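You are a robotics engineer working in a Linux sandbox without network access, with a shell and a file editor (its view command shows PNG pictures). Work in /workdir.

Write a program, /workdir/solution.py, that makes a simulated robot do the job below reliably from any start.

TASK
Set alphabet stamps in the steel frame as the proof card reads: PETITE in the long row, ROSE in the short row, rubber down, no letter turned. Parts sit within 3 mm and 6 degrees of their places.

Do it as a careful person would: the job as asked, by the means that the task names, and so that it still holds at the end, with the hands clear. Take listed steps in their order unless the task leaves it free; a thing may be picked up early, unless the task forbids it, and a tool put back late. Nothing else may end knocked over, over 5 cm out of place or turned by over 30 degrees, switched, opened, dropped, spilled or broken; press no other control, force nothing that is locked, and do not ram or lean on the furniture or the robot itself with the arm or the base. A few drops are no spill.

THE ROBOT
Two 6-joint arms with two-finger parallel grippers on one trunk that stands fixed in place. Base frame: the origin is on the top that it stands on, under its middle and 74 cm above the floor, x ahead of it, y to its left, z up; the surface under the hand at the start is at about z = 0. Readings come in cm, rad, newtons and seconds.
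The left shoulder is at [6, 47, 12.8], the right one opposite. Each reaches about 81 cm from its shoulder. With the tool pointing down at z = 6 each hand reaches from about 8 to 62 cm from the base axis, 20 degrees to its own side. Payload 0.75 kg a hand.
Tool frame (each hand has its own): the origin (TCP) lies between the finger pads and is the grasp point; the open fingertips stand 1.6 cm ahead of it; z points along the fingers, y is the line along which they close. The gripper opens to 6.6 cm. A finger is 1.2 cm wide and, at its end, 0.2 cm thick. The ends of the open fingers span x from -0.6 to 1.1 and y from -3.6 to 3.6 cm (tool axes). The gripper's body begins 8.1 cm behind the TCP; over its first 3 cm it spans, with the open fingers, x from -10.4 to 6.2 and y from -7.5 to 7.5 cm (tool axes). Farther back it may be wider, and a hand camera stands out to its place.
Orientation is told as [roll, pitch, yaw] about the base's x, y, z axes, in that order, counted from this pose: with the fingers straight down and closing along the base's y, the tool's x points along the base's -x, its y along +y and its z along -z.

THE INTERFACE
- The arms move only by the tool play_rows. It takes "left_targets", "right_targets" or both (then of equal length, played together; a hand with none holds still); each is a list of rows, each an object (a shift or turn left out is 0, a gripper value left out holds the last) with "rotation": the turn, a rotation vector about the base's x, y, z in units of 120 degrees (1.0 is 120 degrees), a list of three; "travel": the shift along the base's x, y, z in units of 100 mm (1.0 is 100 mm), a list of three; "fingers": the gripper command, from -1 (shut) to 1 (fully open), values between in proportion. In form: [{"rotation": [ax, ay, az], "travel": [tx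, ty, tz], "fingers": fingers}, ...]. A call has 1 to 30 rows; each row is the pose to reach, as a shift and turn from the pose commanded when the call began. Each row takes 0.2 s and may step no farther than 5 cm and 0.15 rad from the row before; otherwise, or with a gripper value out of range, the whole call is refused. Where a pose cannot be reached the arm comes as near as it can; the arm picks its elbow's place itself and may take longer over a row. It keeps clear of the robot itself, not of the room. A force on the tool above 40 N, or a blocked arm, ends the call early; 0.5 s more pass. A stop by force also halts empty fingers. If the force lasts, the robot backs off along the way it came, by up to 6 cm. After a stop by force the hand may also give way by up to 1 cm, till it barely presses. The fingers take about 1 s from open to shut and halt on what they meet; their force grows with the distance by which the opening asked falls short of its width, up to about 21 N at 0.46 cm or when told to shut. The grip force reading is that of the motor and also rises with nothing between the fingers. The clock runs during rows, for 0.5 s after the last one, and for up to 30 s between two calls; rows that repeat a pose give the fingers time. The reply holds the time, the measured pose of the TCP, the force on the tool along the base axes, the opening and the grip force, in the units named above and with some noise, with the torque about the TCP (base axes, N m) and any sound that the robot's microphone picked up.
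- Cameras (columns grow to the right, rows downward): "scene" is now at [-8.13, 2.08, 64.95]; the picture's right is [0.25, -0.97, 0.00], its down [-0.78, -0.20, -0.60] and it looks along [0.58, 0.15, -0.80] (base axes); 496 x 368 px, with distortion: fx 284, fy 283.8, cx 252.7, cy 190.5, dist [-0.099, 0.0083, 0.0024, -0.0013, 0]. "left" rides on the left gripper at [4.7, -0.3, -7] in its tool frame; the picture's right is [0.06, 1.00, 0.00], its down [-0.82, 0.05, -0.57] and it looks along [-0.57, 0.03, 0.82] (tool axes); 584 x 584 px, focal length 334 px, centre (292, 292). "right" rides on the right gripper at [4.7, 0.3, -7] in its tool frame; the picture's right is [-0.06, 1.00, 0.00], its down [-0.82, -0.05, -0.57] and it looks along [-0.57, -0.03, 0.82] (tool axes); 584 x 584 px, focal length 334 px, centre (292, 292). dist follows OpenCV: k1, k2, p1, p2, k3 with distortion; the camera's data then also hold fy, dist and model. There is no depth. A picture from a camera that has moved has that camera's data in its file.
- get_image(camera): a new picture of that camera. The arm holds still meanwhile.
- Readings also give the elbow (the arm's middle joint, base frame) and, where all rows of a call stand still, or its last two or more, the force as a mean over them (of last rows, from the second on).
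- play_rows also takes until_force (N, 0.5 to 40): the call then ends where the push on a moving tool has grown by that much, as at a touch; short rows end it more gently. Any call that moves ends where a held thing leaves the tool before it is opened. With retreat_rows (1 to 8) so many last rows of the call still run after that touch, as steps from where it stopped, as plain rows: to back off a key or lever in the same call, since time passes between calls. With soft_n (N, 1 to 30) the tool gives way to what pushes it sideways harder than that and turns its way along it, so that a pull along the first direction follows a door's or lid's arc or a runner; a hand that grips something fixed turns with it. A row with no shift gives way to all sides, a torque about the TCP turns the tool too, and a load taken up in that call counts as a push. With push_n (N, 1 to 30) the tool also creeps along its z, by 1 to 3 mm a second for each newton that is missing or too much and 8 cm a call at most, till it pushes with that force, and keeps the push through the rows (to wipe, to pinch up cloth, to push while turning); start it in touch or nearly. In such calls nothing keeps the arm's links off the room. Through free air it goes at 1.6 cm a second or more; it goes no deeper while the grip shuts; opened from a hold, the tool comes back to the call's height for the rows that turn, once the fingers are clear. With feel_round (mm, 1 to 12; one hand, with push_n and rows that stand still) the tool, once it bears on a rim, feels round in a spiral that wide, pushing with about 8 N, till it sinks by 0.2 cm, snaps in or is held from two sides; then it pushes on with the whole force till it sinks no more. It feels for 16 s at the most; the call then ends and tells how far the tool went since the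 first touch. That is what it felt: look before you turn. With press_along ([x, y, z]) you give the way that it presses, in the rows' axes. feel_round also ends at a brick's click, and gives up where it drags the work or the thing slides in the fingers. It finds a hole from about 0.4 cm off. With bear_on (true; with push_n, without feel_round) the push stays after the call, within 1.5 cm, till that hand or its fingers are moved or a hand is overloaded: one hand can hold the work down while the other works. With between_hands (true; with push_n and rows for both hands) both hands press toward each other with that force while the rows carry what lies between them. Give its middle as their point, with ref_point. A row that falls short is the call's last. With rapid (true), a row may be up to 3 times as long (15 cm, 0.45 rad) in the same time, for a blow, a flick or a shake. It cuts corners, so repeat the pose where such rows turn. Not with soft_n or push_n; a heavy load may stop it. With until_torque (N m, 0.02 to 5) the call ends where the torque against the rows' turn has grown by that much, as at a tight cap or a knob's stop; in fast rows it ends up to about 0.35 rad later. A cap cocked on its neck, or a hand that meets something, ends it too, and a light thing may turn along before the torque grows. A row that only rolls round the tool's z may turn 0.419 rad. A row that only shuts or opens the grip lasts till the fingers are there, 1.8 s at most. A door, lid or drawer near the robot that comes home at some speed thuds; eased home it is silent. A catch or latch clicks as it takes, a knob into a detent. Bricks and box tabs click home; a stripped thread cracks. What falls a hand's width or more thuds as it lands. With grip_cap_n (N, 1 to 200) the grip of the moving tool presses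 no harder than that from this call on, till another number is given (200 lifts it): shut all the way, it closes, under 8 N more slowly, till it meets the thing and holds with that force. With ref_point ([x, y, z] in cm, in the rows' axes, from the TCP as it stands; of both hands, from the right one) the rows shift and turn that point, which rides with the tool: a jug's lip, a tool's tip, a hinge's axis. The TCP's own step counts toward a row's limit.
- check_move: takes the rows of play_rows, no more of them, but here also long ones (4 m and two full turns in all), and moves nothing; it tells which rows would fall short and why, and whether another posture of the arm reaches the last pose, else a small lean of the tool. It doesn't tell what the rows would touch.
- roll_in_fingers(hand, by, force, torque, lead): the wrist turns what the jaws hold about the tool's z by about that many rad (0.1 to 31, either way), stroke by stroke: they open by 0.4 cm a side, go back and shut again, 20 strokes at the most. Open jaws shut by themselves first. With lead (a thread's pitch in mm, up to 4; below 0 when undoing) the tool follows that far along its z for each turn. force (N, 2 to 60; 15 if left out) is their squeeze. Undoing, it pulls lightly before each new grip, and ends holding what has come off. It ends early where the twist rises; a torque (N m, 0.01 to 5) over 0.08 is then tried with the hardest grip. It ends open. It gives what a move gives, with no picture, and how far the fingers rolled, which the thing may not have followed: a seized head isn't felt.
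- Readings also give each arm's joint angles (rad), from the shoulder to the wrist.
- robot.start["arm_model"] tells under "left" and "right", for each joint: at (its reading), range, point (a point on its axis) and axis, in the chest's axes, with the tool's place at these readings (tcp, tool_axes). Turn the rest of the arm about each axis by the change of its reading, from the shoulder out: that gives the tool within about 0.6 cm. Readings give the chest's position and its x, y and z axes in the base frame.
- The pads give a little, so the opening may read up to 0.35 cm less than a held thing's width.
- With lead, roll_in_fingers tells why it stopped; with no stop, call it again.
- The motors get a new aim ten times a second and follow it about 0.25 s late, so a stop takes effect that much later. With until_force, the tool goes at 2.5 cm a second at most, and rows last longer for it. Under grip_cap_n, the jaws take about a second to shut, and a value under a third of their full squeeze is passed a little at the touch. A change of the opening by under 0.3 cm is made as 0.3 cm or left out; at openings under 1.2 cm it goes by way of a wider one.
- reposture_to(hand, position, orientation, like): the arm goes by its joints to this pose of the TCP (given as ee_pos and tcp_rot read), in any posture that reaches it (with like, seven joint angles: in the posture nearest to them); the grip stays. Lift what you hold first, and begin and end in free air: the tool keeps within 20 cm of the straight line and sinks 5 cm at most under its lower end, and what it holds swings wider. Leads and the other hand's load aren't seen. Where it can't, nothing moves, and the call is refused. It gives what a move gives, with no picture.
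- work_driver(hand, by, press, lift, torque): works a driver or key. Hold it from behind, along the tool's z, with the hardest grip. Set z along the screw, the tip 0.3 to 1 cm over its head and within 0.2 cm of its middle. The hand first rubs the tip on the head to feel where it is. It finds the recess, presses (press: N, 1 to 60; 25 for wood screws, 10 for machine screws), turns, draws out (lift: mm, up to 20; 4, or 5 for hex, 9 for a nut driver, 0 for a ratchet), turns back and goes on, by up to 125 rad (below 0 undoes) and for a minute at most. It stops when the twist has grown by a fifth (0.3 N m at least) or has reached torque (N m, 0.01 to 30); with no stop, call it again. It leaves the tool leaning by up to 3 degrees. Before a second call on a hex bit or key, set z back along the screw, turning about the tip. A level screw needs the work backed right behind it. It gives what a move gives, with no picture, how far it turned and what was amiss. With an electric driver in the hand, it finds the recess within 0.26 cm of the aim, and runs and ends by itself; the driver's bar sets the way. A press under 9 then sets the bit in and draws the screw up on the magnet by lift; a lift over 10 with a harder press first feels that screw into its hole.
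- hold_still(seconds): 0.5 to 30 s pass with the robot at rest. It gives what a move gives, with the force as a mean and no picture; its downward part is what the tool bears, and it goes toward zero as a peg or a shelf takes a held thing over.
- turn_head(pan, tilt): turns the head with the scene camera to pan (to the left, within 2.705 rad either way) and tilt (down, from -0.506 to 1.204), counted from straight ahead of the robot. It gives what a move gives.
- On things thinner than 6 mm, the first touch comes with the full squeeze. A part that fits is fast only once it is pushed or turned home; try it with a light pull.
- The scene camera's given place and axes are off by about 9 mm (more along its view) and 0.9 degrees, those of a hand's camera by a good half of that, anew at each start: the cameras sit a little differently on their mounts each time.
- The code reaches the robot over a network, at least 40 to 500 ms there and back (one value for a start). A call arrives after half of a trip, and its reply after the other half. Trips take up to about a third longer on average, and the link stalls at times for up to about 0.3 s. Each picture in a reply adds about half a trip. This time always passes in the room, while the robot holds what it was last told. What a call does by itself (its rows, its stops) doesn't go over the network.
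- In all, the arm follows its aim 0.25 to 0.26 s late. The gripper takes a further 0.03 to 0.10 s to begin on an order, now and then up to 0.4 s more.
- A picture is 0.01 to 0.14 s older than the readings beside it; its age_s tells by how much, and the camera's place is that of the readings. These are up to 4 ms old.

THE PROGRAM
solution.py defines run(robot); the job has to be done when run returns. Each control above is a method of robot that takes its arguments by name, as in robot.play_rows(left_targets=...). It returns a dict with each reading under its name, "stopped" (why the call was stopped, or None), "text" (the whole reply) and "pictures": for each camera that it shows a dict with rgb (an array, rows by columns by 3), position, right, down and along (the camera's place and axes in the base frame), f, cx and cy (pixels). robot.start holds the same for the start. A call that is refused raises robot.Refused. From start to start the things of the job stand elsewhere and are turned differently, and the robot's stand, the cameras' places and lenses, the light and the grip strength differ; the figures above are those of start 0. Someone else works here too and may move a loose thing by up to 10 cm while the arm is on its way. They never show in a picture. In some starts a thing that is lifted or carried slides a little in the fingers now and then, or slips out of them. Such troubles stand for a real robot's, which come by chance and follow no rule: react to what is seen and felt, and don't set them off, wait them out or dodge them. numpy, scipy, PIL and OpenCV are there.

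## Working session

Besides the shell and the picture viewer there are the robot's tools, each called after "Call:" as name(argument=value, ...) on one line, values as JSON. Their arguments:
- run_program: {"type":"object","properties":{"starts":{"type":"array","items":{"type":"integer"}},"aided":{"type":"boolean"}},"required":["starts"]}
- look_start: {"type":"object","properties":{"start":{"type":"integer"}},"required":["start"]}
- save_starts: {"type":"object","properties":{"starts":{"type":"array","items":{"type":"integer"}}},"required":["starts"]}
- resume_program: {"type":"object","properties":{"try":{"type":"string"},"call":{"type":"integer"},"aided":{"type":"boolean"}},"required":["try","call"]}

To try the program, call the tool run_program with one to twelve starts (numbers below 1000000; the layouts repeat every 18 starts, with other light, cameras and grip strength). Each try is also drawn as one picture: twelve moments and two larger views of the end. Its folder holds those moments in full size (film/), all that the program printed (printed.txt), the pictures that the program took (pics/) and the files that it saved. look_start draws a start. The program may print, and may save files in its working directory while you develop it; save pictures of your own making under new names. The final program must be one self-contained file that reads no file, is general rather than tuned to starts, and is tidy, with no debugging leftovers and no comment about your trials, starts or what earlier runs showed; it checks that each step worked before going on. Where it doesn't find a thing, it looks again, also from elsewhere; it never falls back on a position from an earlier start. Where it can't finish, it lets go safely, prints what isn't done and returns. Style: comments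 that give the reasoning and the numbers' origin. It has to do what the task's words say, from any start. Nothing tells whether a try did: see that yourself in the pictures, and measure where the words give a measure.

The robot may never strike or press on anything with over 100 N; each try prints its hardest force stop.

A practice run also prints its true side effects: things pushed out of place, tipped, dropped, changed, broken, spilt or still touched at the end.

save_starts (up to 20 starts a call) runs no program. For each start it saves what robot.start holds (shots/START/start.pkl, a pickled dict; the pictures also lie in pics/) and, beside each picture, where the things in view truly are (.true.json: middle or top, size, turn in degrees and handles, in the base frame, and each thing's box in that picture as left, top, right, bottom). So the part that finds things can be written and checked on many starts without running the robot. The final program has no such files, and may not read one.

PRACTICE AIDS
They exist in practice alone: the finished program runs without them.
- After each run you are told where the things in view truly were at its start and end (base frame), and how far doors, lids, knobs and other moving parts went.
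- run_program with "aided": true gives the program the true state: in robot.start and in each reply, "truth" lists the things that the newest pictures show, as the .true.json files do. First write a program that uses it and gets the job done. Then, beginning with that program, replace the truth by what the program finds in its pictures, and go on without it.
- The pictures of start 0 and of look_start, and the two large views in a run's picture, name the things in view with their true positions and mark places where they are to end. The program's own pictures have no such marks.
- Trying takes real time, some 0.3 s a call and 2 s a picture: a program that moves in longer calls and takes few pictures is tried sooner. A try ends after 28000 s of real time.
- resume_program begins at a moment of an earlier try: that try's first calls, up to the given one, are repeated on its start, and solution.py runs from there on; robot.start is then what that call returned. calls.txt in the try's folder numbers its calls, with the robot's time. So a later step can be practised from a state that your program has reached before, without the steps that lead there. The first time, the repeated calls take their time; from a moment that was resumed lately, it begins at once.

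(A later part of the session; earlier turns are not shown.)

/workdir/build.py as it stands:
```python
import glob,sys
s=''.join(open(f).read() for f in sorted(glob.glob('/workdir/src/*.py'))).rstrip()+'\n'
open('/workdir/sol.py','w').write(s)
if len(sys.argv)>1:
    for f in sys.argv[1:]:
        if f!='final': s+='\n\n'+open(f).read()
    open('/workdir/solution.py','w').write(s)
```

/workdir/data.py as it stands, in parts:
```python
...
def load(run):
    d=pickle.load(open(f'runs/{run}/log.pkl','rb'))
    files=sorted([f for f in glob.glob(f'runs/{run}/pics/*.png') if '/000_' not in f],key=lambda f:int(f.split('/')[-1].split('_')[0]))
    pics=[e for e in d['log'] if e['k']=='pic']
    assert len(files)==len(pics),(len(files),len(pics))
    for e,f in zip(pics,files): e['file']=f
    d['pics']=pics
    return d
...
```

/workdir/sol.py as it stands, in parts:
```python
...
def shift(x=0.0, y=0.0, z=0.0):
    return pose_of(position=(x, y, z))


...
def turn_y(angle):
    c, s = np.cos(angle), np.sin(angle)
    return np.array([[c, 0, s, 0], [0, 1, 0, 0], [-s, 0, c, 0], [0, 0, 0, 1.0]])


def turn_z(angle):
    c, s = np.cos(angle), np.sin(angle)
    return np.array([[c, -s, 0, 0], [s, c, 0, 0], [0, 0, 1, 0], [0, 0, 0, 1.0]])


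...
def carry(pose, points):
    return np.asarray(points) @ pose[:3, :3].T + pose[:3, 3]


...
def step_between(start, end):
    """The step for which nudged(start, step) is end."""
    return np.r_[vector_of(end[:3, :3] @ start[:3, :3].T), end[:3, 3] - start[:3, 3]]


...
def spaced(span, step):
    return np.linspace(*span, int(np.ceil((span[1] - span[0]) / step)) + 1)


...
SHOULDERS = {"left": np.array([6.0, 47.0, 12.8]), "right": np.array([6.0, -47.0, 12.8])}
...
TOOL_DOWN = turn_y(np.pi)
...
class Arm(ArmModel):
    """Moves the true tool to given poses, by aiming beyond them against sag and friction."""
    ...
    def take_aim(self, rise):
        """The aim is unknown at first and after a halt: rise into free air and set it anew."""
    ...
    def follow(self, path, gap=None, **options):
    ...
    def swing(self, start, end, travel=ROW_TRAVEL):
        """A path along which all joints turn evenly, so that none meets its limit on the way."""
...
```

```bash
cd /workdir && python3 -c "
import pickle,numpy as np,collections,re
np.set_printoptions(precision=2,suppress=True,linewidth=200)
L=pickle.load(open('runs/008_start4/log.pkl','rb'))
c=collections.Counter(re.sub(r'[-\d.]+','#',l[3])[:200] for l in L)
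for k,v in c.most_common(4): print(v,repr(k))
top=c.most_common(1)[0][0]
for T,q,n,t in L:
    if re.sub(r'[-\d.]+','#',t)[:200]!=top: print('r %.1f z %.1f'%(np.hypot(T[0,3]-6,T[1,3]-47),T[2,3]),T[:2,3],q,n,repr(re.sub(r'\s+',' ',t)[-170:]))
" | cut -c1-300 | head -50
```

```text
209 'every row is in reach'
10 'left hand would fall short: row #, # (row #: joint # at its end (# is at the shoulder); short by # cm and # rad; another posture of the arm reaches the last pose)'
9 'left hand would fall short: row # (row #: joint # at its end (# is at the shoulder); short by # cm and # rad; another posture of the arm reaches the last pose)'
9 "left hand would fall short: row #, # (row #: the arm would meet the robot's body; short by # cm and # rad; no clear posture reaches the last pose from here)"
r 49.7 z 10.5 [23.01  0.26] [-1.51  0.44  1.58  0.89  1.14  2.23] 10 'ft hand would fall short: row 8, 9, 10 (row 8: joint 6 at its end (1 is at the shoulder); short by 1.6 cm and 1.204 rad; another posture of the arm reaches the last pose)'
r 56.8 z 8.9 [55.41 19.08] [-0.77  0.88  0.85  0.79  1.54  2.67] 8 'left hand would fall short: row 7, 8 (row 7: joint 6 at its end (1 is at the shoulder); short by 1.0 cm and 0.908 rad; another posture of the arm reaches the last pose)'
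r 16.3 z 19.1 [22.   43.82] [ 0.44 -0.35  2.26 -0.53  1.84 -2.82] 8 'left hand would fall short: row 8 (row 8: joint 6 at its end (1 is at the shoulder); short by 0.1 cm and 0.454 rad; another posture of the arm reaches the last pose)'
r 13.5 z 9.4 [19.46 46.69] [ 1.27 -0.74  2.86 -0.71  1.47  2.23] 4 "'s body; short by 1.8 cm and 0.192 rad; no clear posture reaches the last pose from here; it does with the tool turned by [-0.279, 0.227, -0.384] rad about the base axes)"
r 15.2 z 18.3 [ 6.29 31.85] [-1.1  -0.69  2.35 -0.34  1.57  2.59] 9 'left hand would fall short: row 8, 9 (row 8: joint 6 at its end (1 is at the shoulder); short by 0.8 cm and 0.925 rad; another posture of the arm reaches the last pose)'
r 50.3 z 21.3 [10.51 -3.09] [-1.48  0.56  0.8  -0.    1.78  1.99] 8 'left hand would fall short: row 8 (row 8: joint 6 at its end (1 is at the shoulder); short by 1.7 cm and 1.204 rad; another posture of the arm reaches the last pose)'
r 15.9 z 4.1 [21.75 49.47] [-0.23 -0.62  2.83  0.43  0.81 -0.9 ] 2 "ot's body; short by 0.4 cm and 0.0 rad; no clear posture reaches the last pose from here; it does with the tool turned by [-0.244, 0.105, -0.035] rad about the base axes)"
r 13.0 z 4.1 [14.61 37.31] [-0.84 -0.59  2.76 -0.    0.97  2.  ] 7 "left hand would fall short: row 6, 7 (row 6: the arm would meet the robot's body; short by 1.7 cm and 0.175 rad; no clear posture reaches the last pose from here)"
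r 39.2 z 17.8 [21.38 10.9 ] [-1.34  0.1   1.66  0.36  1.38  2.28] 9 'left hand would fall short: row 8, 9 (row 8: joint 6 at its end (1 is at the shoulder); short by 1.3 cm and 1.047 rad; another posture of the arm reaches the last pose)'
r 12.8 z 4.9 [11.91 35.69] [-1.31 -0.33  2.61  0.15  1.19 -2.26] 3 "left hand would fall short: row 3 (row 3: the arm would meet the robot's body; short by 4.4 cm and 0.157 rad; no clear posture reaches the last pose from here)"
r 39.8 z 13.7 [21.15 10.21] [-0.86  0.39  1.54 -0.67  1.66  2.81] 9 'left hand would fall short: row 8, 9 (row 8: joint 6 at its end (1 is at the shoulder); short by 0.9 cm and 0.768 rad; another posture of the arm reaches the last pose)'
r 11.0 z 5.4 [15.57 41.49] [-1.03 -0.05  2.53  0.27  1.43 -1.45] 3 "left hand would fall short: row 3 (row 3: the arm would meet the robot's body; short by 4.0 cm and 0.192 rad; no clear posture reaches the last pose from here)"
r 12.0 z 6.1 [10.99 36.13] [-1.91 -0.15  2.61  0.44  1.39  0.47] 7 "left hand would fall short: row 6, 7 (row 6: the arm would meet the robot's body; short by 1.9 cm and 0.244 rad; no clear posture reaches the last pose from here)"
r 21.2 z 5.1 [15.87 28.25] [-1.29 -0.09  2.36  0.24  1.16  2.94] 10 'ft hand would fall short: row 8, 9, 10 (row 8: joint 6 at its end (1 is at the shoulder); short by 0.6 cm and 0.855 rad; another posture of the arm reaches the last pose)'
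r 10.5 z 9.1 [12.42 38.7 ] [-0.22 -0.24  2.56 -0.34  1.56  1.06] 4 "left hand would fall short: row 4 (row 4: the arm would meet the robot's body; short by 3.4 cm and 0.175 rad; no clear posture reaches the last pose from here)"
r 13.8 z 7.5 [19.71 48.65] [ 0.12 -0.65  2.66  0.    1.13 -0.77] 3 "left hand would fall short: row 3 (row 3: the arm would meet the robot's body; short by 1.8 cm and 0.07 rad; no clear posture reaches the last pose from here)"
r 12.1 z 3.5 [17.52 50.54] [ 1.03 -0.03  2.62 -0.44  1.28  2.41] 4 "left hand would fall short: row 3, 4 (row 3: the arm would meet the robot's body; short by 0.4 cm and 0.017 rad; no clear posture reaches the last pose from here)"
r 53.4 z 9.6 [36.29  3.  ] [-1.16  0.37  1.73  0.97  0.66  1.56] 9 'left hand would fall short: row 9 (row 9: joint 6 at its end (1 is at the shoulder); short by 1.2 cm and 0.908 rad; another posture of the arm reaches the last pose)'
r 13.0 z 3.1 [17.76 52.52] [-0.9  -0.38  2.98  0.78  1.13 -0.1 ] 5 "left hand would fall short: row 4, 5 (row 4: the arm would meet the robot's body; short by 3.8 cm and 0.244 rad; no clear posture reaches the last pose from here)"
r 10.6 z 17.1 [11.59 38.01] [-1.01 -0.88  2.43 -0.    1.59  2.99] 9 'eft hand would fall short: row 7, 8, 9 (row 7: joint 6 at its end (1 is at the shoulder); short by 0.5 cm and 0.803 rad; another posture of the arm reaches the last pose)'
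r 53.7 z 15.1 [ 4.61 -6.68] [-1.6   0.7   0.76 -0.    1.68  1.82] 8 ' shoulder); short by 2.2 cm and 1.361 rad; no clear posture reaches the last pose from here; it does with the tool turned by [-0.122, 0.227, 0.0] rad about the base axes)'
r 13.2 z 5.5 [14.82 37.23] [-1.17 -0.38  2.62  0.23  1.19  1.94] 8 "left hand would fall short: row 7, 8 (row 7: the arm would meet the robot's body; short by 0.8 cm and 0.087 rad; no clear posture reaches the last pose from here)"
r 23.0 z 20.2 [15.91 26.29] [-1.75 -0.36  2.23  0.74  1.61  1.41] 8 'left hand would fall short: row 8 (row 8: joint 6 at its end (1 is at the shoulder); short by 0.8 cm and 1.484 rad; another posture of the arm reaches the last pose)'
r 24.8 z 8.0 [15.08 23.94] [-0.92 -0.28  2.43 -0.42  0.96  2.89] 9 'left hand would fall short: row 8, 9 (row 8: joint 6 at its end (1 is at the shoulder); short by 0.6 cm and 0.593 rad; another posture of the arm reaches the last pose)'
r 23.2 z 4.7 [14.61 25.44] [-1.76 -0.36  2.88  1.38  0.69  0.66] 9 "left hand would fall short: row 8, 9 (row 8: the arm would meet the robot's body; short by 1.2 cm and 1.257 rad; another posture of the arm reaches the last pose)"
r 10.0 z 10.4 [15.02 42.67] [-0.45 -0.88  2.66 -0.    1.37  1.29] 5 "left hand would fall short: row 5 (row 5: the arm would meet the robot's body; short by 0.6 cm and 0.052 rad; no clear posture reaches the last pose from here)"
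r 14.9 z 4.7 [14.61 34.82] [-0.96 -0.52  2.7   0.    0.96 -1.45] 3 "left hand would fall short: row 3 (row 3: the arm would meet the robot's body; short by 3.5 cm and 0.052 rad; no clear posture reaches the last pose from here)"
r 10.9 z 5.0 [15.91 51.64] [ 0.17 -0.41  2.66  0.15  1.21  1.95] 5 "left hand would fall short: row 4, 5 (row 4: the arm would meet the robot's body; short by 1.5 cm and 0.105 rad; no clear posture reaches the last pose from here)"
r 22.3 z 14.3 [25.49 36.12] [-0.51 -0.41  2.27 -0.    1.28  2.92] 8 'left hand would fall short: row 8 (row 8: joint 6 at its end (1 is at the shoulder); short by 0.2 cm and 0.297 rad; another posture of the arm reaches the last pose)'
r 14.7 z 7.9 [ 8.59 32.53] [-1.39 -0.61  2.63  0.    1.12 -2.  ] 3 "obot's body; short by 0.7 cm and 0.017 rad; no clear posture reaches the last pose from here; it does with the tool turned by [0.209, 0.157, 0.0] rad about the base axes)"
r 48.1 z 3.1 [16.44  0.02] [-1.21  0.57  1.46 -0.38  1.17  2.65] 9 'left hand would fall short: row 8, 9 (row 8: joint 6 at its end (1 is at the shoulder); short by 1.2 cm and 0.873 rad; another posture of the arm reaches the last pose)'
r 10.7 z 19.5 [ 8.4  36.54] [-1.82 -0.37  2.27  0.27  2.    2.26] 10 'ft hand would fall short: row 8, 9, 10 (row 8: joint 6 at its end (1 is at the shoulder); short by 0.9 cm and 1.518 rad; another posture of the arm reaches the last pose)'
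r 18.5 z 20.4 [13.46 30.04] [-1.08 -0.83  2.34 -0.08  1.29  2.85] 9 'left hand would fall short: row 8, 9 (row 8: joint 6 at its end (1 is at the shoulder); short by 0.4 cm and 0.489 rad; another posture of the arm reaches the last pose)'
r 14.2 z 8.9 [20.24 47.34] [-1.18 -0.68  2.85  0.74  1.39 -2.66] 5 "left hand would fall short: row 5 (row 5: the arm would meet the robot's body; short by 1.5 cm and 0.209 rad; no clear posture reaches the last pose from here)"
r 49.8 z 8.1 [33.45  5.39] [-1.1   0.43  1.51  0.34  1.04  2.04] 8 'left hand would fall short: row 8 (row 8: joint 6 at its end (1 is at the shoulder); short by 1.1 cm and 1.012 rad; another posture of the arm reaches the last pose)'
r 10.5 z 6.1 [14.38 40.64] [-1.22 -0.63  2.75  0.31  1.23 -1.06] 3 "left hand would fall short: row 3 (row 3: the arm would meet the robot's body; short by 3.8 cm and 0.087 rad; no clear posture reaches the last pose from here)"
r 13.0 z 11.2 [18.81 44.62] [-0.6  -0.58  2.54  0.27  1.42  2.77] 8 'left hand would fall short: row 8 (row 8: joint 6 at its end (1 is at the shoulder); short by 0.3 cm and 0.471 rad; another posture of the arm reaches the last pose)'
r 10.6 z 5.3 [16.37 49.15] [ 0.2  -0.76  2.79 -0.    1.11  2.14] 5 "left hand would fall short: row 4, 5 (row 4: the arm would meet the robot's body; short by 1.6 cm and 0.122 rad; no clear posture reaches the last pose from here)"
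r 16.0 z 18.5 [ 6.58 31.04] [-1.5  -0.42  2.17 -0.03  1.74  2.16] 9 'left hand would fall short: row 8, 9 (row 8: joint 6 at its end (1 is at the shoulder); short by 1.1 cm and 1.379 rad; another posture of the arm reaches the last pose)'
r 12.3 z 9.3 [18.15 49.08] [ 1.33 -0.53  2.76 -0.6   1.49  0.13] 5 "left hand would fall short: row 4, 5 (row 4: the arm would meet the robot's body; short by 0.9 cm and 0.087 rad; no clear posture reaches the last pose from here)"
r 19.3 z 12.2 [ 6.96 27.76] [-1.47 -0.24  2.23 -0.05  1.49  1.98] 8 'left hand would fall short: row 8 (row 8: joint 6 at its end (1 is at the shoulder); short by 1.0 cm and 1.379 rad; another posture of the arm reaches the last pose)'
r 12.7 z 7.9 [17.44 41.43] [-0.45 -0.71  2.68 -0.    1.17  1.9 ] 6 "left hand would fall short: row 6 (row 6: the arm would meet the robot's body; short by 3.1 cm and 0.297 rad; no clear posture reaches the last pose from here)"
r 54.7 z 4.5 [56.38 25.75] [-0.4   0.77  0.99 -0.    1.38  2.93] 8 'left hand would fall short: row 8 (row 8: joint 6 at its end (1 is at the shoulder); short by 0.3 cm and 0.297 rad; another posture of the arm reaches the last pose)'
r 21.9 z 19.3 [18.51 28.97] [-0.96 -0.46  2.13 -0.    1.47  2.6 ] 8 'left hand would fall short: row 7, 8 (row 7: joint 6 at its end (1 is at the shoulder); short by 0.7 cm and 0.855 rad; another posture of the arm reaches the last pose)'
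r 18.2 z 3.4 [23.45 41.89] [-1.13 -0.14  2.77  0.9   1.05 -2.89] 5 "t's body; short by 1.7 cm and 0.157 rad; no clear posture reaches the last pose from here; it does with the tool turned by [-0.209, 0.454, 0.175] rad about the base axes)"
r 10.8 z 13.5 [ 6.54 36.2 ] [-1.52 -0.87  2.55 -0.    1.46  2.25] 9 'left hand would fall short: row 8, 9 (row 8: joint 6 at its end (1 is at the shoulder); short by 0.8 cm and 1.134 rad; another posture of the arm reaches the last pose)'
```

```bash
cd /workdir && cat > probe.py <<'EOF'
import pickle,re
def run(robot):
    log=[]
    arms=[Arm(robot,n) for n in SHOULDERS]
    for a in arms:
        a.take_aim(3)
        a.follow(a.swing(a.tool,shift(33,a.shoulder[1],24)@TOOL_DOWN))
    a=arms[0]
    def first_bad(path):
        rows=[]
        for P in path:
            s=step_between(a.aim,P); rows.append(dict(rotation=(s[:3]/np.radians(120)).tolist(),travel=(s[3:]/10).tolist()))
        t=robot.check_move(left_targets=rows)['text']
        m=re.search(r'short: row (\d+)',t)
        return (int(m.group(1))-1 if m else len(path)),t
    for az,tl in((0,0),(-.7,0),(-.7,.35),(-.7,-.35)):
        print('az',az,'tilt',tl)
        for z in (2.7,4.4,7,10,14):
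            out=[]
            for sp in np.arange(0,2.95,.42)*-1:
                rs=np.arange(23,8.4,-.5)
                path=[shift(6,47,0)@turn_z(az)@shift(r,0,z)@turn_y(tl)@TOOL_DOWN@turn_z(sp) for r in rs]
                k,t=first_bad(path); out.append('%4.1f%s'%(rs[k-1],' ' if 'body' in t else '*')); log.append((path,k,t))
            print(z,*out)
    for z in(4,12,22):
        out=[]
        for yaw in(0,-.8,-1.57,-2.3,-3.0):
            xs=np.arange(22,-7,-1.); path=[shift(x,0,z)@turn_z(yaw)@TOOL_DOWN for x in xs]
            k,t=first_bad(path); out.append('%4.1f%s'%(xs[k-1],' ' if 'body' in t else '*')); log.append((path,k,t))
        print('pole',z,*out)
    pickle.dump(log,open('log.pkl','wb'))
EOF
python3 build.py probe.py
```

```text
(no output)
```

Call:
run_program(starts=[4], aided=true)

```text
start 4: the program ran to its end; ended at 70 s after 181 calls; force stops 0; side effects: none; picture: runs/009_start4/film.png
truly, at the start (base frame, cm): steel stamp frame middle [29.4, 22.0, 1.8], turned -90.0 degrees; letter p stamp middle [40.5, 42.1, 2.9], turned 43.0 degrees; letter e stamp middle [33.4, -12.6, 2.9], turned 125.0 degrees; letter t stamp middle [42.4, 56.7, 2.9], turned -145.0 degrees; letter i stamp middle [45.5, 8.1, 2.9], turned 39.0 degrees; letter t stamp middle [46.8, 44.9, 2.9], turned -167.0 degrees; letter e stamp middle [26.9, 7.1, 2.9], turned -146.0 degrees; letter r stamp middle [28.3, 55.3, 2.9], turned 168.0 degrees; letter o stamp middle [23.5, -8.9, 2.9], turned 89.0 degrees; letter s stamp middle [47.2, 38.6, 2.9], turned 140.0 degrees; letter e stamp middle [39.8, -1.9, 2.9], turned -137.0 degrees; proof card middle [45.1, 22.0, 6.8], turned -90.0 degrees; letter q stamp middle [26.0, 1.0, 2.9],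 turned 89.0 degrees; letter f stamp middle [32.0, 43.0, 2.9], turned 84.0 degrees; green craft board middle [35.0, 22.0, 0.3], turned -90.0 degrees; letter l stamp middle [26.0, 37.0, 2.9], turned 7.0 degrees
truly, at the end (base frame, cm): steel stamp frame middle [29.4, 22.0, 1.8], turned -90.0 degrees; letter p stamp middle [40.5, 42.1, 2.9], turned 43.0 degrees; letter e stamp middle [33.4, -12.6, 2.9], turned 125.0 degrees; letter t stamp middle [42.4, 56.7, 2.9], turned -145.0 degrees; letter i stamp middle [45.5, 8.1, 2.9], turned 39.0 degrees; letter t stamp middle [46.8, 44.9, 2.9], turned -167.0 degrees; letter e stamp middle [26.9, 7.1, 2.9], turned -146.0 degrees; letter r stamp middle [28.3, 55.3, 2.9], turned 168.0 degrees; letter o stamp middle [23.5, -8.9, 2.9], turned 89.0 degrees; letter s stamp middle [47.2, 38.6, 2.9], turned 140.0 degrees; letter e stamp middle [39.8, -1.9, 2.9], turned -137.0 degrees; letter f stamp middle [32.0, 43.0, 2.9], turned 84.0 degrees; letter b stamp middle [26.0, 43.0, 2.9], turned 81.0 degrees; keepsake box middle [34.5, -40.0, 2.4], turned -90.0 degrees; letter l stamp middle [26.0, 37.0, 2.9], turned 7.0 degrees; green craft board middle [35.0, 22.0, 0.3], turned -90.0 degrees
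az 0 tilt 0
2.7 14.0  16.0  17.5  17.0  17.5  17.0  16.5  14.5 
4.4 13.0  15.5  17.0  16.5  17.0  17.0  16.0  14.0 
7 12.5  14.5  15.5  16.0  16.0  15.5  14.5  13.0 
10 12.0  13.5  14.5  14.5  14.0  14.0  13.0  12.0 
14  8.5*  8.5*  8.5*  8.5*  8.5*  8.5*  8.5*  8.5*
az -0.7 tilt 0
2.7 13.5  15.5  18.0  18.0  18.0  18.0  16.5  14.5 
4.4 13.0  15.0  17.0  18.0  17.5  17.5  15.5  14.0 
7 12.5  14.5  16.0  16.5  16.5  16.0  14.5  12.5 
10 12.0  13.5  14.5  15.0  15.0  14.5  13.0  11.5 
14  8.5*  8.5*  8.5*  8.5*  8.5*  8.5*  8.5*  8.5*
az -0.7 tilt 0.35
2.7 12.0  14.0  15.5  16.0  16.0  16.0  14.0  12.0 
4.4 12.5  14.0  15.5  16.0  16.0  15.5  14.0  12.0 
7 12.5  14.0  15.0  16.0  15.5  15.0  14.0  12.0 
10 11.5  10.5  10.0  10.5  10.5  10.0  10.5  11.0 
14  8.5*  8.5*  8.5*  8.5*  8.5*  8.5*  8.5*  8.5*
az -0.7 tilt -0.35
2.7 20.5  19.0  20.0  21.5  22.0  21.0  20.5  23.0 
4.4 15.0  17.0  19.0  20.0  19.5  19.5  18.5  20.0 
7 13.0  15.0  17.5  18.5  18.5  18.5  16.5  17.5 
10 11.5  13.0  15.0  15.5  15.5  14.5  13.5  15.5 
14  8.5*  8.5*  8.5*  8.5*  8.5*  8.5*  8.5*  8.5*
pole 4  7.0   9.0  10.0   9.0  12.0 
pole 12  5.0   5.0   6.0   5.0   9.0 
pole 22  2.0   1.0   3.0   2.0   6.0
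```

```bash
cd /workdir && cat > t14.py <<'EOF'
import pickle
from sol import *
np.set_printoptions(precision=1,suppress=True,linewidth=200)
def block(xs,ys,zs,st=1.6): return np.array(list(product(spaced(xs,st),spaced(ys,st),spaced(zs,st))))
gap=6.6
F=[]
for z in (1.6,0,-2,-4.3,-6):
    x0,x1,y=[np.interp(-z,[-1.6,2,4.3],v) for v in([-.2,-1.9,-2.8],[.9,1.6,2.8],[.2,2,2.7])]
    F+=[(x,s*(gap/2+yy),z) for x in(x0,x1) for yy in(0,y) for s in(-1,1)]
parts=dict(fing=np.array(F),rail=block((-3.3,2.7),(-7.5,7.5),(-10,-7.3)),brk=block((-11.3,-3),(-2.5,2.5),(-13.7,-9.6)),cam=block((3,6.2),(-1,1),(-9.3,-7)),mot=block((-3.8,1.5),(-3,3),(-20,-10)))
L=pickle.load(open('runs/009_start4/log.pkl','rb'))
import re
for i,(path,k,t) in enumerate(L[:160]):
    if 'body' not in t or i%2: continue
    P=(path[k-1]+path[k])/2; out=[]
    for n,p in parts.items():
        w=carry(P,p)-[6,47,0]; r=np.hypot(w[:,0],w[:,1]); d=np.hypot(r,np.maximum(w[:,2]-10,0)); j=d.argmin(); out.append('%s %4.1f (r%4.1f z%4.1f)'%(n,d[j],r[j],w[j,2]))
    print(i//40,i%40//8,i%8,*out)
EOF
python3 t14.py
```

```text
0 0 0 fing 11.4 (r11.4 z 7.0) rail 11.0 (r11.0 z10.0) brk 16.9 (r16.8 z12.3) cam  7.5 (r 7.5 z 9.7) mot 12.5 (r12.2 z12.7)
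0 0 2 fing 11.1 (r11.1 z 7.0) rail 10.3 (r10.3 z10.0) brk 18.0 (r17.8 z12.3) cam 13.0 (r13.0 z 9.7) mot 14.3 (r14.0 z12.7)
0 0 4 fing 11.2 (r11.2 z 7.0) rail  9.6 (r 9.6 z10.0) brk 14.9 (r14.7 z12.3) cam 16.9 (r16.9 z 9.7) mot 14.4 (r14.2 z12.7)
0 0 6 fing 11.0 (r11.0 z 7.0) rail 10.1 (r10.1 z10.0) brk  7.6 (r 7.2 z12.3) cam 18.3 (r18.3 z 9.7) mot 11.7 (r11.4 z12.7)
0 1 0 fing 10.5 (r10.5 z 8.7) rail 10.2 (r10.0 z11.7) brk 16.2 (r15.8 z14.0) cam  6.7 (r 6.5 z11.4) mot 12.1 (r11.2 z14.4)
0 1 2 fing 10.6 (r10.6 z 8.7) rail 10.0 (r 9.8 z11.7) brk 17.8 (r17.3 z14.0) cam 12.6 (r12.5 z11.4) mot 14.2 (r13.5 z14.4)
0 1 4 fing 10.7 (r10.7 z 8.7) rail  9.3 (r 9.2 z11.7) brk 14.8 (r14.2 z14.0) cam 16.4 (r16.4 z11.4) mot 14.4 (r13.7 z14.4)
0 1 6 fing 10.5 (r10.5 z 8.7) rail  9.8 (r 9.6 z11.7) brk  7.9 (r 6.8 z14.0) cam 17.8 (r17.8 z11.4) mot 11.8 (r10.9 z14.4)
0 2 0 fing 10.1 (r10.0 z11.3) rail 10.5 (r 9.5 z14.3) brk 16.6 (r15.2 z16.6) cam  7.3 (r 6.0 z14.0) mot 12.8 (r10.8 z17.0)
0 2 2 fing  9.2 (r 9.1 z11.3) rail  9.4 (r 8.4 z14.3) brk 17.2 (r15.9 z16.6) cam 11.8 (r11.1 z14.0) mot 13.9 (r12.0 z17.0)
0 2 4 fing  9.8 (r 9.7 z11.3) rail  9.2 (r 8.2 z14.3) brk 14.8 (r13.2 z16.6) cam 15.9 (r15.4 z14.0) mot 14.5 (r12.7 z17.0)
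0 2 6 fing  9.2 (r 9.1 z11.3) rail  9.4 (r 8.3 z14.3) brk  8.8 (r 5.8 z16.6) cam 16.8 (r16.3 z14.0) mot 11.7 (r 9.4 z17.0)
0 3 0 fing 10.5 (r 9.5 z14.3) rail 11.6 (r 9.0 z17.3) brk 17.6 (r14.8 z19.6) cam  8.9 (r 5.5 z17.0) mot 14.3 (r10.2 z20.0)
0 3 2 fing  9.2 (r 8.1 z14.3) rail 10.5 (r 7.5 z17.3) brk 17.7 (r14.9 z19.6) cam 12.3 (r10.2 z17.0) mot 14.9 (r11.1 z20.0)
0 3 4 fing  8.6 (r 8.4 z12.0) rail  9.6 (r 6.2 z17.3) brk 14.8 (r11.3 z19.6) cam 15.2 (r13.4 z17.0) mot 14.6 (r10.7 z20.0)
0 3 6 fing  8.8 (r 7.7 z14.3) rail 10.2 (r 7.1 z17.3) brk 10.8 (r 4.9 z19.6) cam 16.4 (r14.8 z17.0) mot 12.8 (r 7.9 z20.0)
1 0 0 fing 11.0 (r11.0 z 7.0) rail 10.6 (r10.6 z10.0) brk 16.4 (r16.3 z12.3) cam  7.1 (r 7.1 z 9.7) mot 12.1 (r11.8 z12.7)
1 0 2 fing 11.6 (r11.6 z 7.0) rail 10.8 (r10.8 z10.0) brk 18.5 (r18.3 z12.3) cam 13.5 (r13.5 z 9.7) mot 14.8 (r14.5 z12.7)
1 0 4 fing 11.7 (r11.7 z 7.0) rail 10.1 (r10.1 z10.0) brk 15.4 (r15.2 z12.3) cam 17.4 (r17.4 z 9.7) mot 14.9 (r14.7 z12.7)
1 0 6 fing 11.0 (r11.0 z 7.0) rail 10.1 (r10.1 z10.0) brk  7.6 (r 7.2 z12.3) cam 18.3 (r18.3 z 9.7) mot 11.7 (r11.4 z12.7)
1 1 0 fing 10.5 (r10.5 z 8.7) rail 10.2 (r10.1 z11.7) brk 16.3 (r15.8 z14.0) cam  6.7 (r 6.5 z11.4) mot 12.1 (r11.3 z14.4)
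1 1 2 fing 10.6 (r10.6 z 8.7) rail 10.0 (r 9.8 z11.7) brk 17.8 (r17.3 z14.0) cam 12.6 (r12.5 z11.4) mot 14.2 (r13.5 z14.4)
1 1 4 fing 11.2 (r11.2 z 8.7) rail  9.8 (r 9.6 z11.7) brk 15.2 (r14.7 z14.0) cam 16.9 (r16.9 z11.4) mot 14.8 (r14.2 z14.4)
1 1 6 fing 10.0 (r10.0 z 8.7) rail  9.4 (r 9.2 z11.7) brk  7.6 (r 6.5 z14.0) cam 17.4 (r17.3 z11.4) mot 11.3 (r10.4 z14.4)
1 2 0 fing 10.1 (r10.0 z11.3) rail 10.5 (r 9.5 z14.3) brk 16.6 (r15.3 z16.6) cam  7.3 (r 6.0 z14.0) mot 12.8 (r10.8 z17.0)
1 2 2 fing  9.7 (r 9.6 z11.3) rail  9.9 (r 8.9 z14.3) brk 17.6 (r16.4 z16.6) cam 12.2 (r11.6 z14.0) mot 14.4 (r12.5 z17.0)
1 2 4 fing 10.3 (r10.2 z11.3) rail  9.7 (r 8.7 z14.3) brk 15.2 (r13.7 z16.6) cam 16.4 (r15.9 z14.0) mot 14.9 (r13.2 z17.0)
1 2 6 fing  9.2 (r 9.1 z11.3) rail  9.4 (r 8.3 z14.3) brk  8.8 (r 5.8 z16.6) cam 16.8 (r16.3 z14.0) mot 11.7 (r 9.4 z17.0)
1 3 0 fing 10.5 (r 9.5 z14.3) rail 11.6 (r 9.0 z17.3) brk 17.6 (r14.8 z19.6) cam  8.9 (r 5.5 z17.0) mot 14.3 (r10.2 z20.0)
1 3 2 fing  9.2 (r 8.1 z14.3) rail 10.5 (r 7.5 z17.3) brk 17.7 (r14.9 z19.6) cam 12.3 (r10.2 z17.0) mot 14.9 (r11.1 z20.0)
1 3 4 fing  9.6 (r 9.4 z12.0) rail 10.2 (r 7.2 z17.3) brk 15.6 (r12.2 z19.6) cam 16.0 (r14.4 z17.0) mot 15.4 (r11.7 z20.0)
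1 3 6 fing  8.8 (r 7.7 z14.3) rail 10.2 (r 7.1 z17.3) brk 10.8 (r 4.9 z19.6) cam 16.4 (r14.8 z17.0) mot 12.8 (r 7.9 z20.0)
2 0 0 fing 10.9 (r10.9 z 1.5) rail 11.7 (r11.7 z10.5) brk 17.9 (r17.9 z10.7) cam  8.4 (r 8.3 z11.4) mot 14.0 (r13.8 z12.6)
2 0 2 fing 10.9 (r10.9 z 8.9) rail 11.4 (r11.2 z12.1) brk 19.2 (r19.1 z11.7) cam 13.7 (r13.6 z10.9) mot 16.0 (r15.7 z13.2)
2 0 4 fing 11.4 (r11.4 z 6.5) rail 11.3 (r11.1 z12.2) brk 16.8 (r16.6 z12.7) cam 17.8 (r17.8 z 9.5) mot 16.6 (r16.3 z13.2)
2 0 6 fing 10.3 (r10.3 z 8.7) rail 10.7 (r10.5 z12.0) brk 10.0 (r 8.4 z15.4) cam 18.1 (r18.1 z 8.6) mot 13.2 (r12.6 z13.8)
2 1 0 fing 11.3 (r11.3 z 3.2) rail 12.4 (r12.2 z12.2) brk 18.5 (r18.4 z12.4) cam  9.4 (r 8.8 z13.1) mot 14.9 (r14.3 z14.3)
2 1 2 fing 11.0 (r10.9 z10.6) rail 11.8 (r11.2 z13.8) brk 19.4 (r19.1 z13.4) cam 13.9 (r13.6 z12.6) mot 16.4 (r15.7 z14.9)
2 1 4 fing 11.4 (r11.4 z 8.2) rail 11.8 (r11.1 z13.9) brk 17.2 (r16.6 z14.4) cam 17.8 (r17.8 z11.2) mot 17.0 (r16.3 z14.9)
2 1 6 fing 10.3 (r10.3 z10.4) rail 11.1 (r10.5 z13.7) brk 11.0 (r 8.4 z17.1) cam 18.1 (r18.1 z10.3) mot 13.8 (r12.6 z15.5)
2 2 0 fing 11.3 (r11.3 z 5.8) rail 13.1 (r12.2 z14.8) brk 19.0 (r18.4 z15.0) cam 10.5 (r 8.8 z15.7) mot 15.9 (r14.3 z16.9)
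2 2 2 fing 10.9 (r10.4 z13.2) rail 12.5 (r10.7 z16.4) brk 19.5 (r18.6 z16.0) cam 14.2 (r13.2 z15.2) mot 16.9 (r15.2 z17.5)
2 2 4 fing 10.9 (r10.9 z10.8) rail 12.4 (r10.6 z16.5) brk 17.6 (r16.1 z17.0) cam 17.7 (r17.3 z13.8) mot 17.5 (r15.8 z17.5)
2 2 6 fing 10.6 (r10.6 z10.5) rail 12.2 (r10.5 z16.3) brk 12.8 (r 8.4 z19.7) cam 18.3 (r18.1 z12.9) mot 15.0 (r12.6 z18.1)
2 3 0 fing 10.4 (r10.4 z 8.8) rail 13.7 (r11.2 z17.8) brk 19.1 (r17.4 z18.0) cam 11.7 (r 7.8 z18.7) mot 16.6 (r13.3 z19.9)
2 3 2 fing  6.4 (r 6.4 z 9.6) rail 11.2 (r 6.1 z19.4) brk 16.4 (r13.7 z19.0) cam 11.9 (r 8.5 z18.2) mot 14.6 (r10.2 z20.5)
2 3 4 fing  6.3 (r 6.2 z11.5) rail 11.0 (r 5.7 z19.4) brk 15.0 (r11.2 z20.0) cam 14.2 (r12.4 z16.8) mot 15.0 (r10.8 z20.5)
2 3 6 fing  7.8 (r 7.7 z11.1) rail 11.7 (r 7.6 z19.0) brk 13.5 (r 7.0 z21.5) cam 15.8 (r14.6 z15.9) mot 14.3 (r 9.1 z21.1)
3 0 0 fing 15.9 (r15.9 z 7.4) rail 14.3 (r14.3 z11.2) brk 19.5 (r18.4 z16.6) cam 11.2 (r11.2 z 9.3) mot 15.0 (r13.9 z15.6)
3 0 2 fing 11.9 (r11.9 z 6.2) rail  9.8 (r 9.8 z 9.6) brk 16.7 (r15.7 z15.6) cam 12.6 (r12.6 z 9.8) mot 12.9 (r11.8 z15.0)
3 0 4 fing 14.0 (r14.0 z 6.2) rail 11.2 (r11.2 z 9.5) brk 15.4 (r14.7 z14.6) cam 18.2 (r18.2 z11.2) mot 14.8 (r14.0 z15.0)
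3 0 6 fing 13.2 (r13.2 z 6.4) rail 11.0 (r11.0 z 9.7) brk  7.4 (r 7.2 z11.9) cam 19.1 (r19.0 z12.1) mot 11.7 (r10.8 z14.5)
3 1 0 fing 10.6 (r10.6 z 9.1) rail  9.2 (r 8.8 z12.9) brk 14.9 (r13.8 z15.7) cam  5.8 (r 5.7 z11.0) mot 10.4 (r 9.9 z13.3)
3 1 2 fing 10.9 (r10.9 z 7.9) rail  9.0 (r 8.9 z11.3) brk 16.3 (r15.2 z16.0) cam 11.8 (r11.7 z11.5) mot 12.5 (r11.8 z14.0)
3 1 4 fing 11.5 (r11.5 z 7.9) rail  8.8 (r 8.7 z11.2) brk 13.6 (r12.7 z15.0) cam 16.0 (r15.7 z12.9) mot 13.1 (r12.4 z14.1)
3 1 6 fing 11.3 (r11.3 z 8.1) rail  9.3 (r 9.2 z11.4) brk  6.5 (r 6.4 z11.1) cam 17.4 (r17.0 z13.8) mot 10.4 (r 9.8 z13.5)
3 2 0 fing  8.9 (r 8.7 z11.7) rail  8.2 (r 7.7 z12.9) brk 14.2 (r12.3 z17.0) cam  4.8 (r 4.5 z11.4) mot  9.9 (r 7.9 z15.9)
3 2 2 fing  9.4 (r 9.4 z10.5) rail  8.3 (r 7.9 z12.6) brk 15.8 (r14.6 z16.1) cam 11.0 (r10.3 z14.1) mot 12.0 (r10.8 z15.3)
3 2 4 fing 10.5 (r10.5 z10.5) rail  8.5 (r 8.2 z12.5) brk 13.6 (r12.6 z15.1) cam 15.8 (r14.8 z15.5) mot 13.1 (r11.9 z15.3)
3 2 6 fing  9.4 (r 9.4 z10.7) rail  8.3 (r 7.9 z12.7) brk  5.9 (r 5.4 z12.4) cam 16.3 (r15.4 z15.3) mot  9.5 (r 8.3 z14.7)
3 3 0 fing  8.5 (r 7.9 z13.1) rail  8.6 (r 6.2 z15.9) brk 14.7 (r10.8 z20.0) cam  5.4 (r 3.0 z14.4) mot 11.0 (r 6.4 z18.9)
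3 3 2 fing  7.8 (r 7.6 z11.9) rail  7.5 (r 6.1 z14.3) brk 15.2 (r12.2 z19.1) cam 10.0 (r 8.7 z14.9) mot 11.7 (r 8.3 z18.3)
3 3 4 fing  8.4 (r 7.6 z13.5) rail  7.1 (r 5.6 z14.2) brk 12.6 (r 9.7 z18.1) cam 14.1 (r12.6 z16.3) mot 12.2 (r 8.9 z18.3)
3 3 6 fing  7.4 (r 7.1 z12.1) rail  7.4 (r 5.9 z14.4) brk  6.9 (r 3.9 z15.8) cam 14.7 (r12.9 z17.2) mot  9.4 (r 5.3 z17.7)
```

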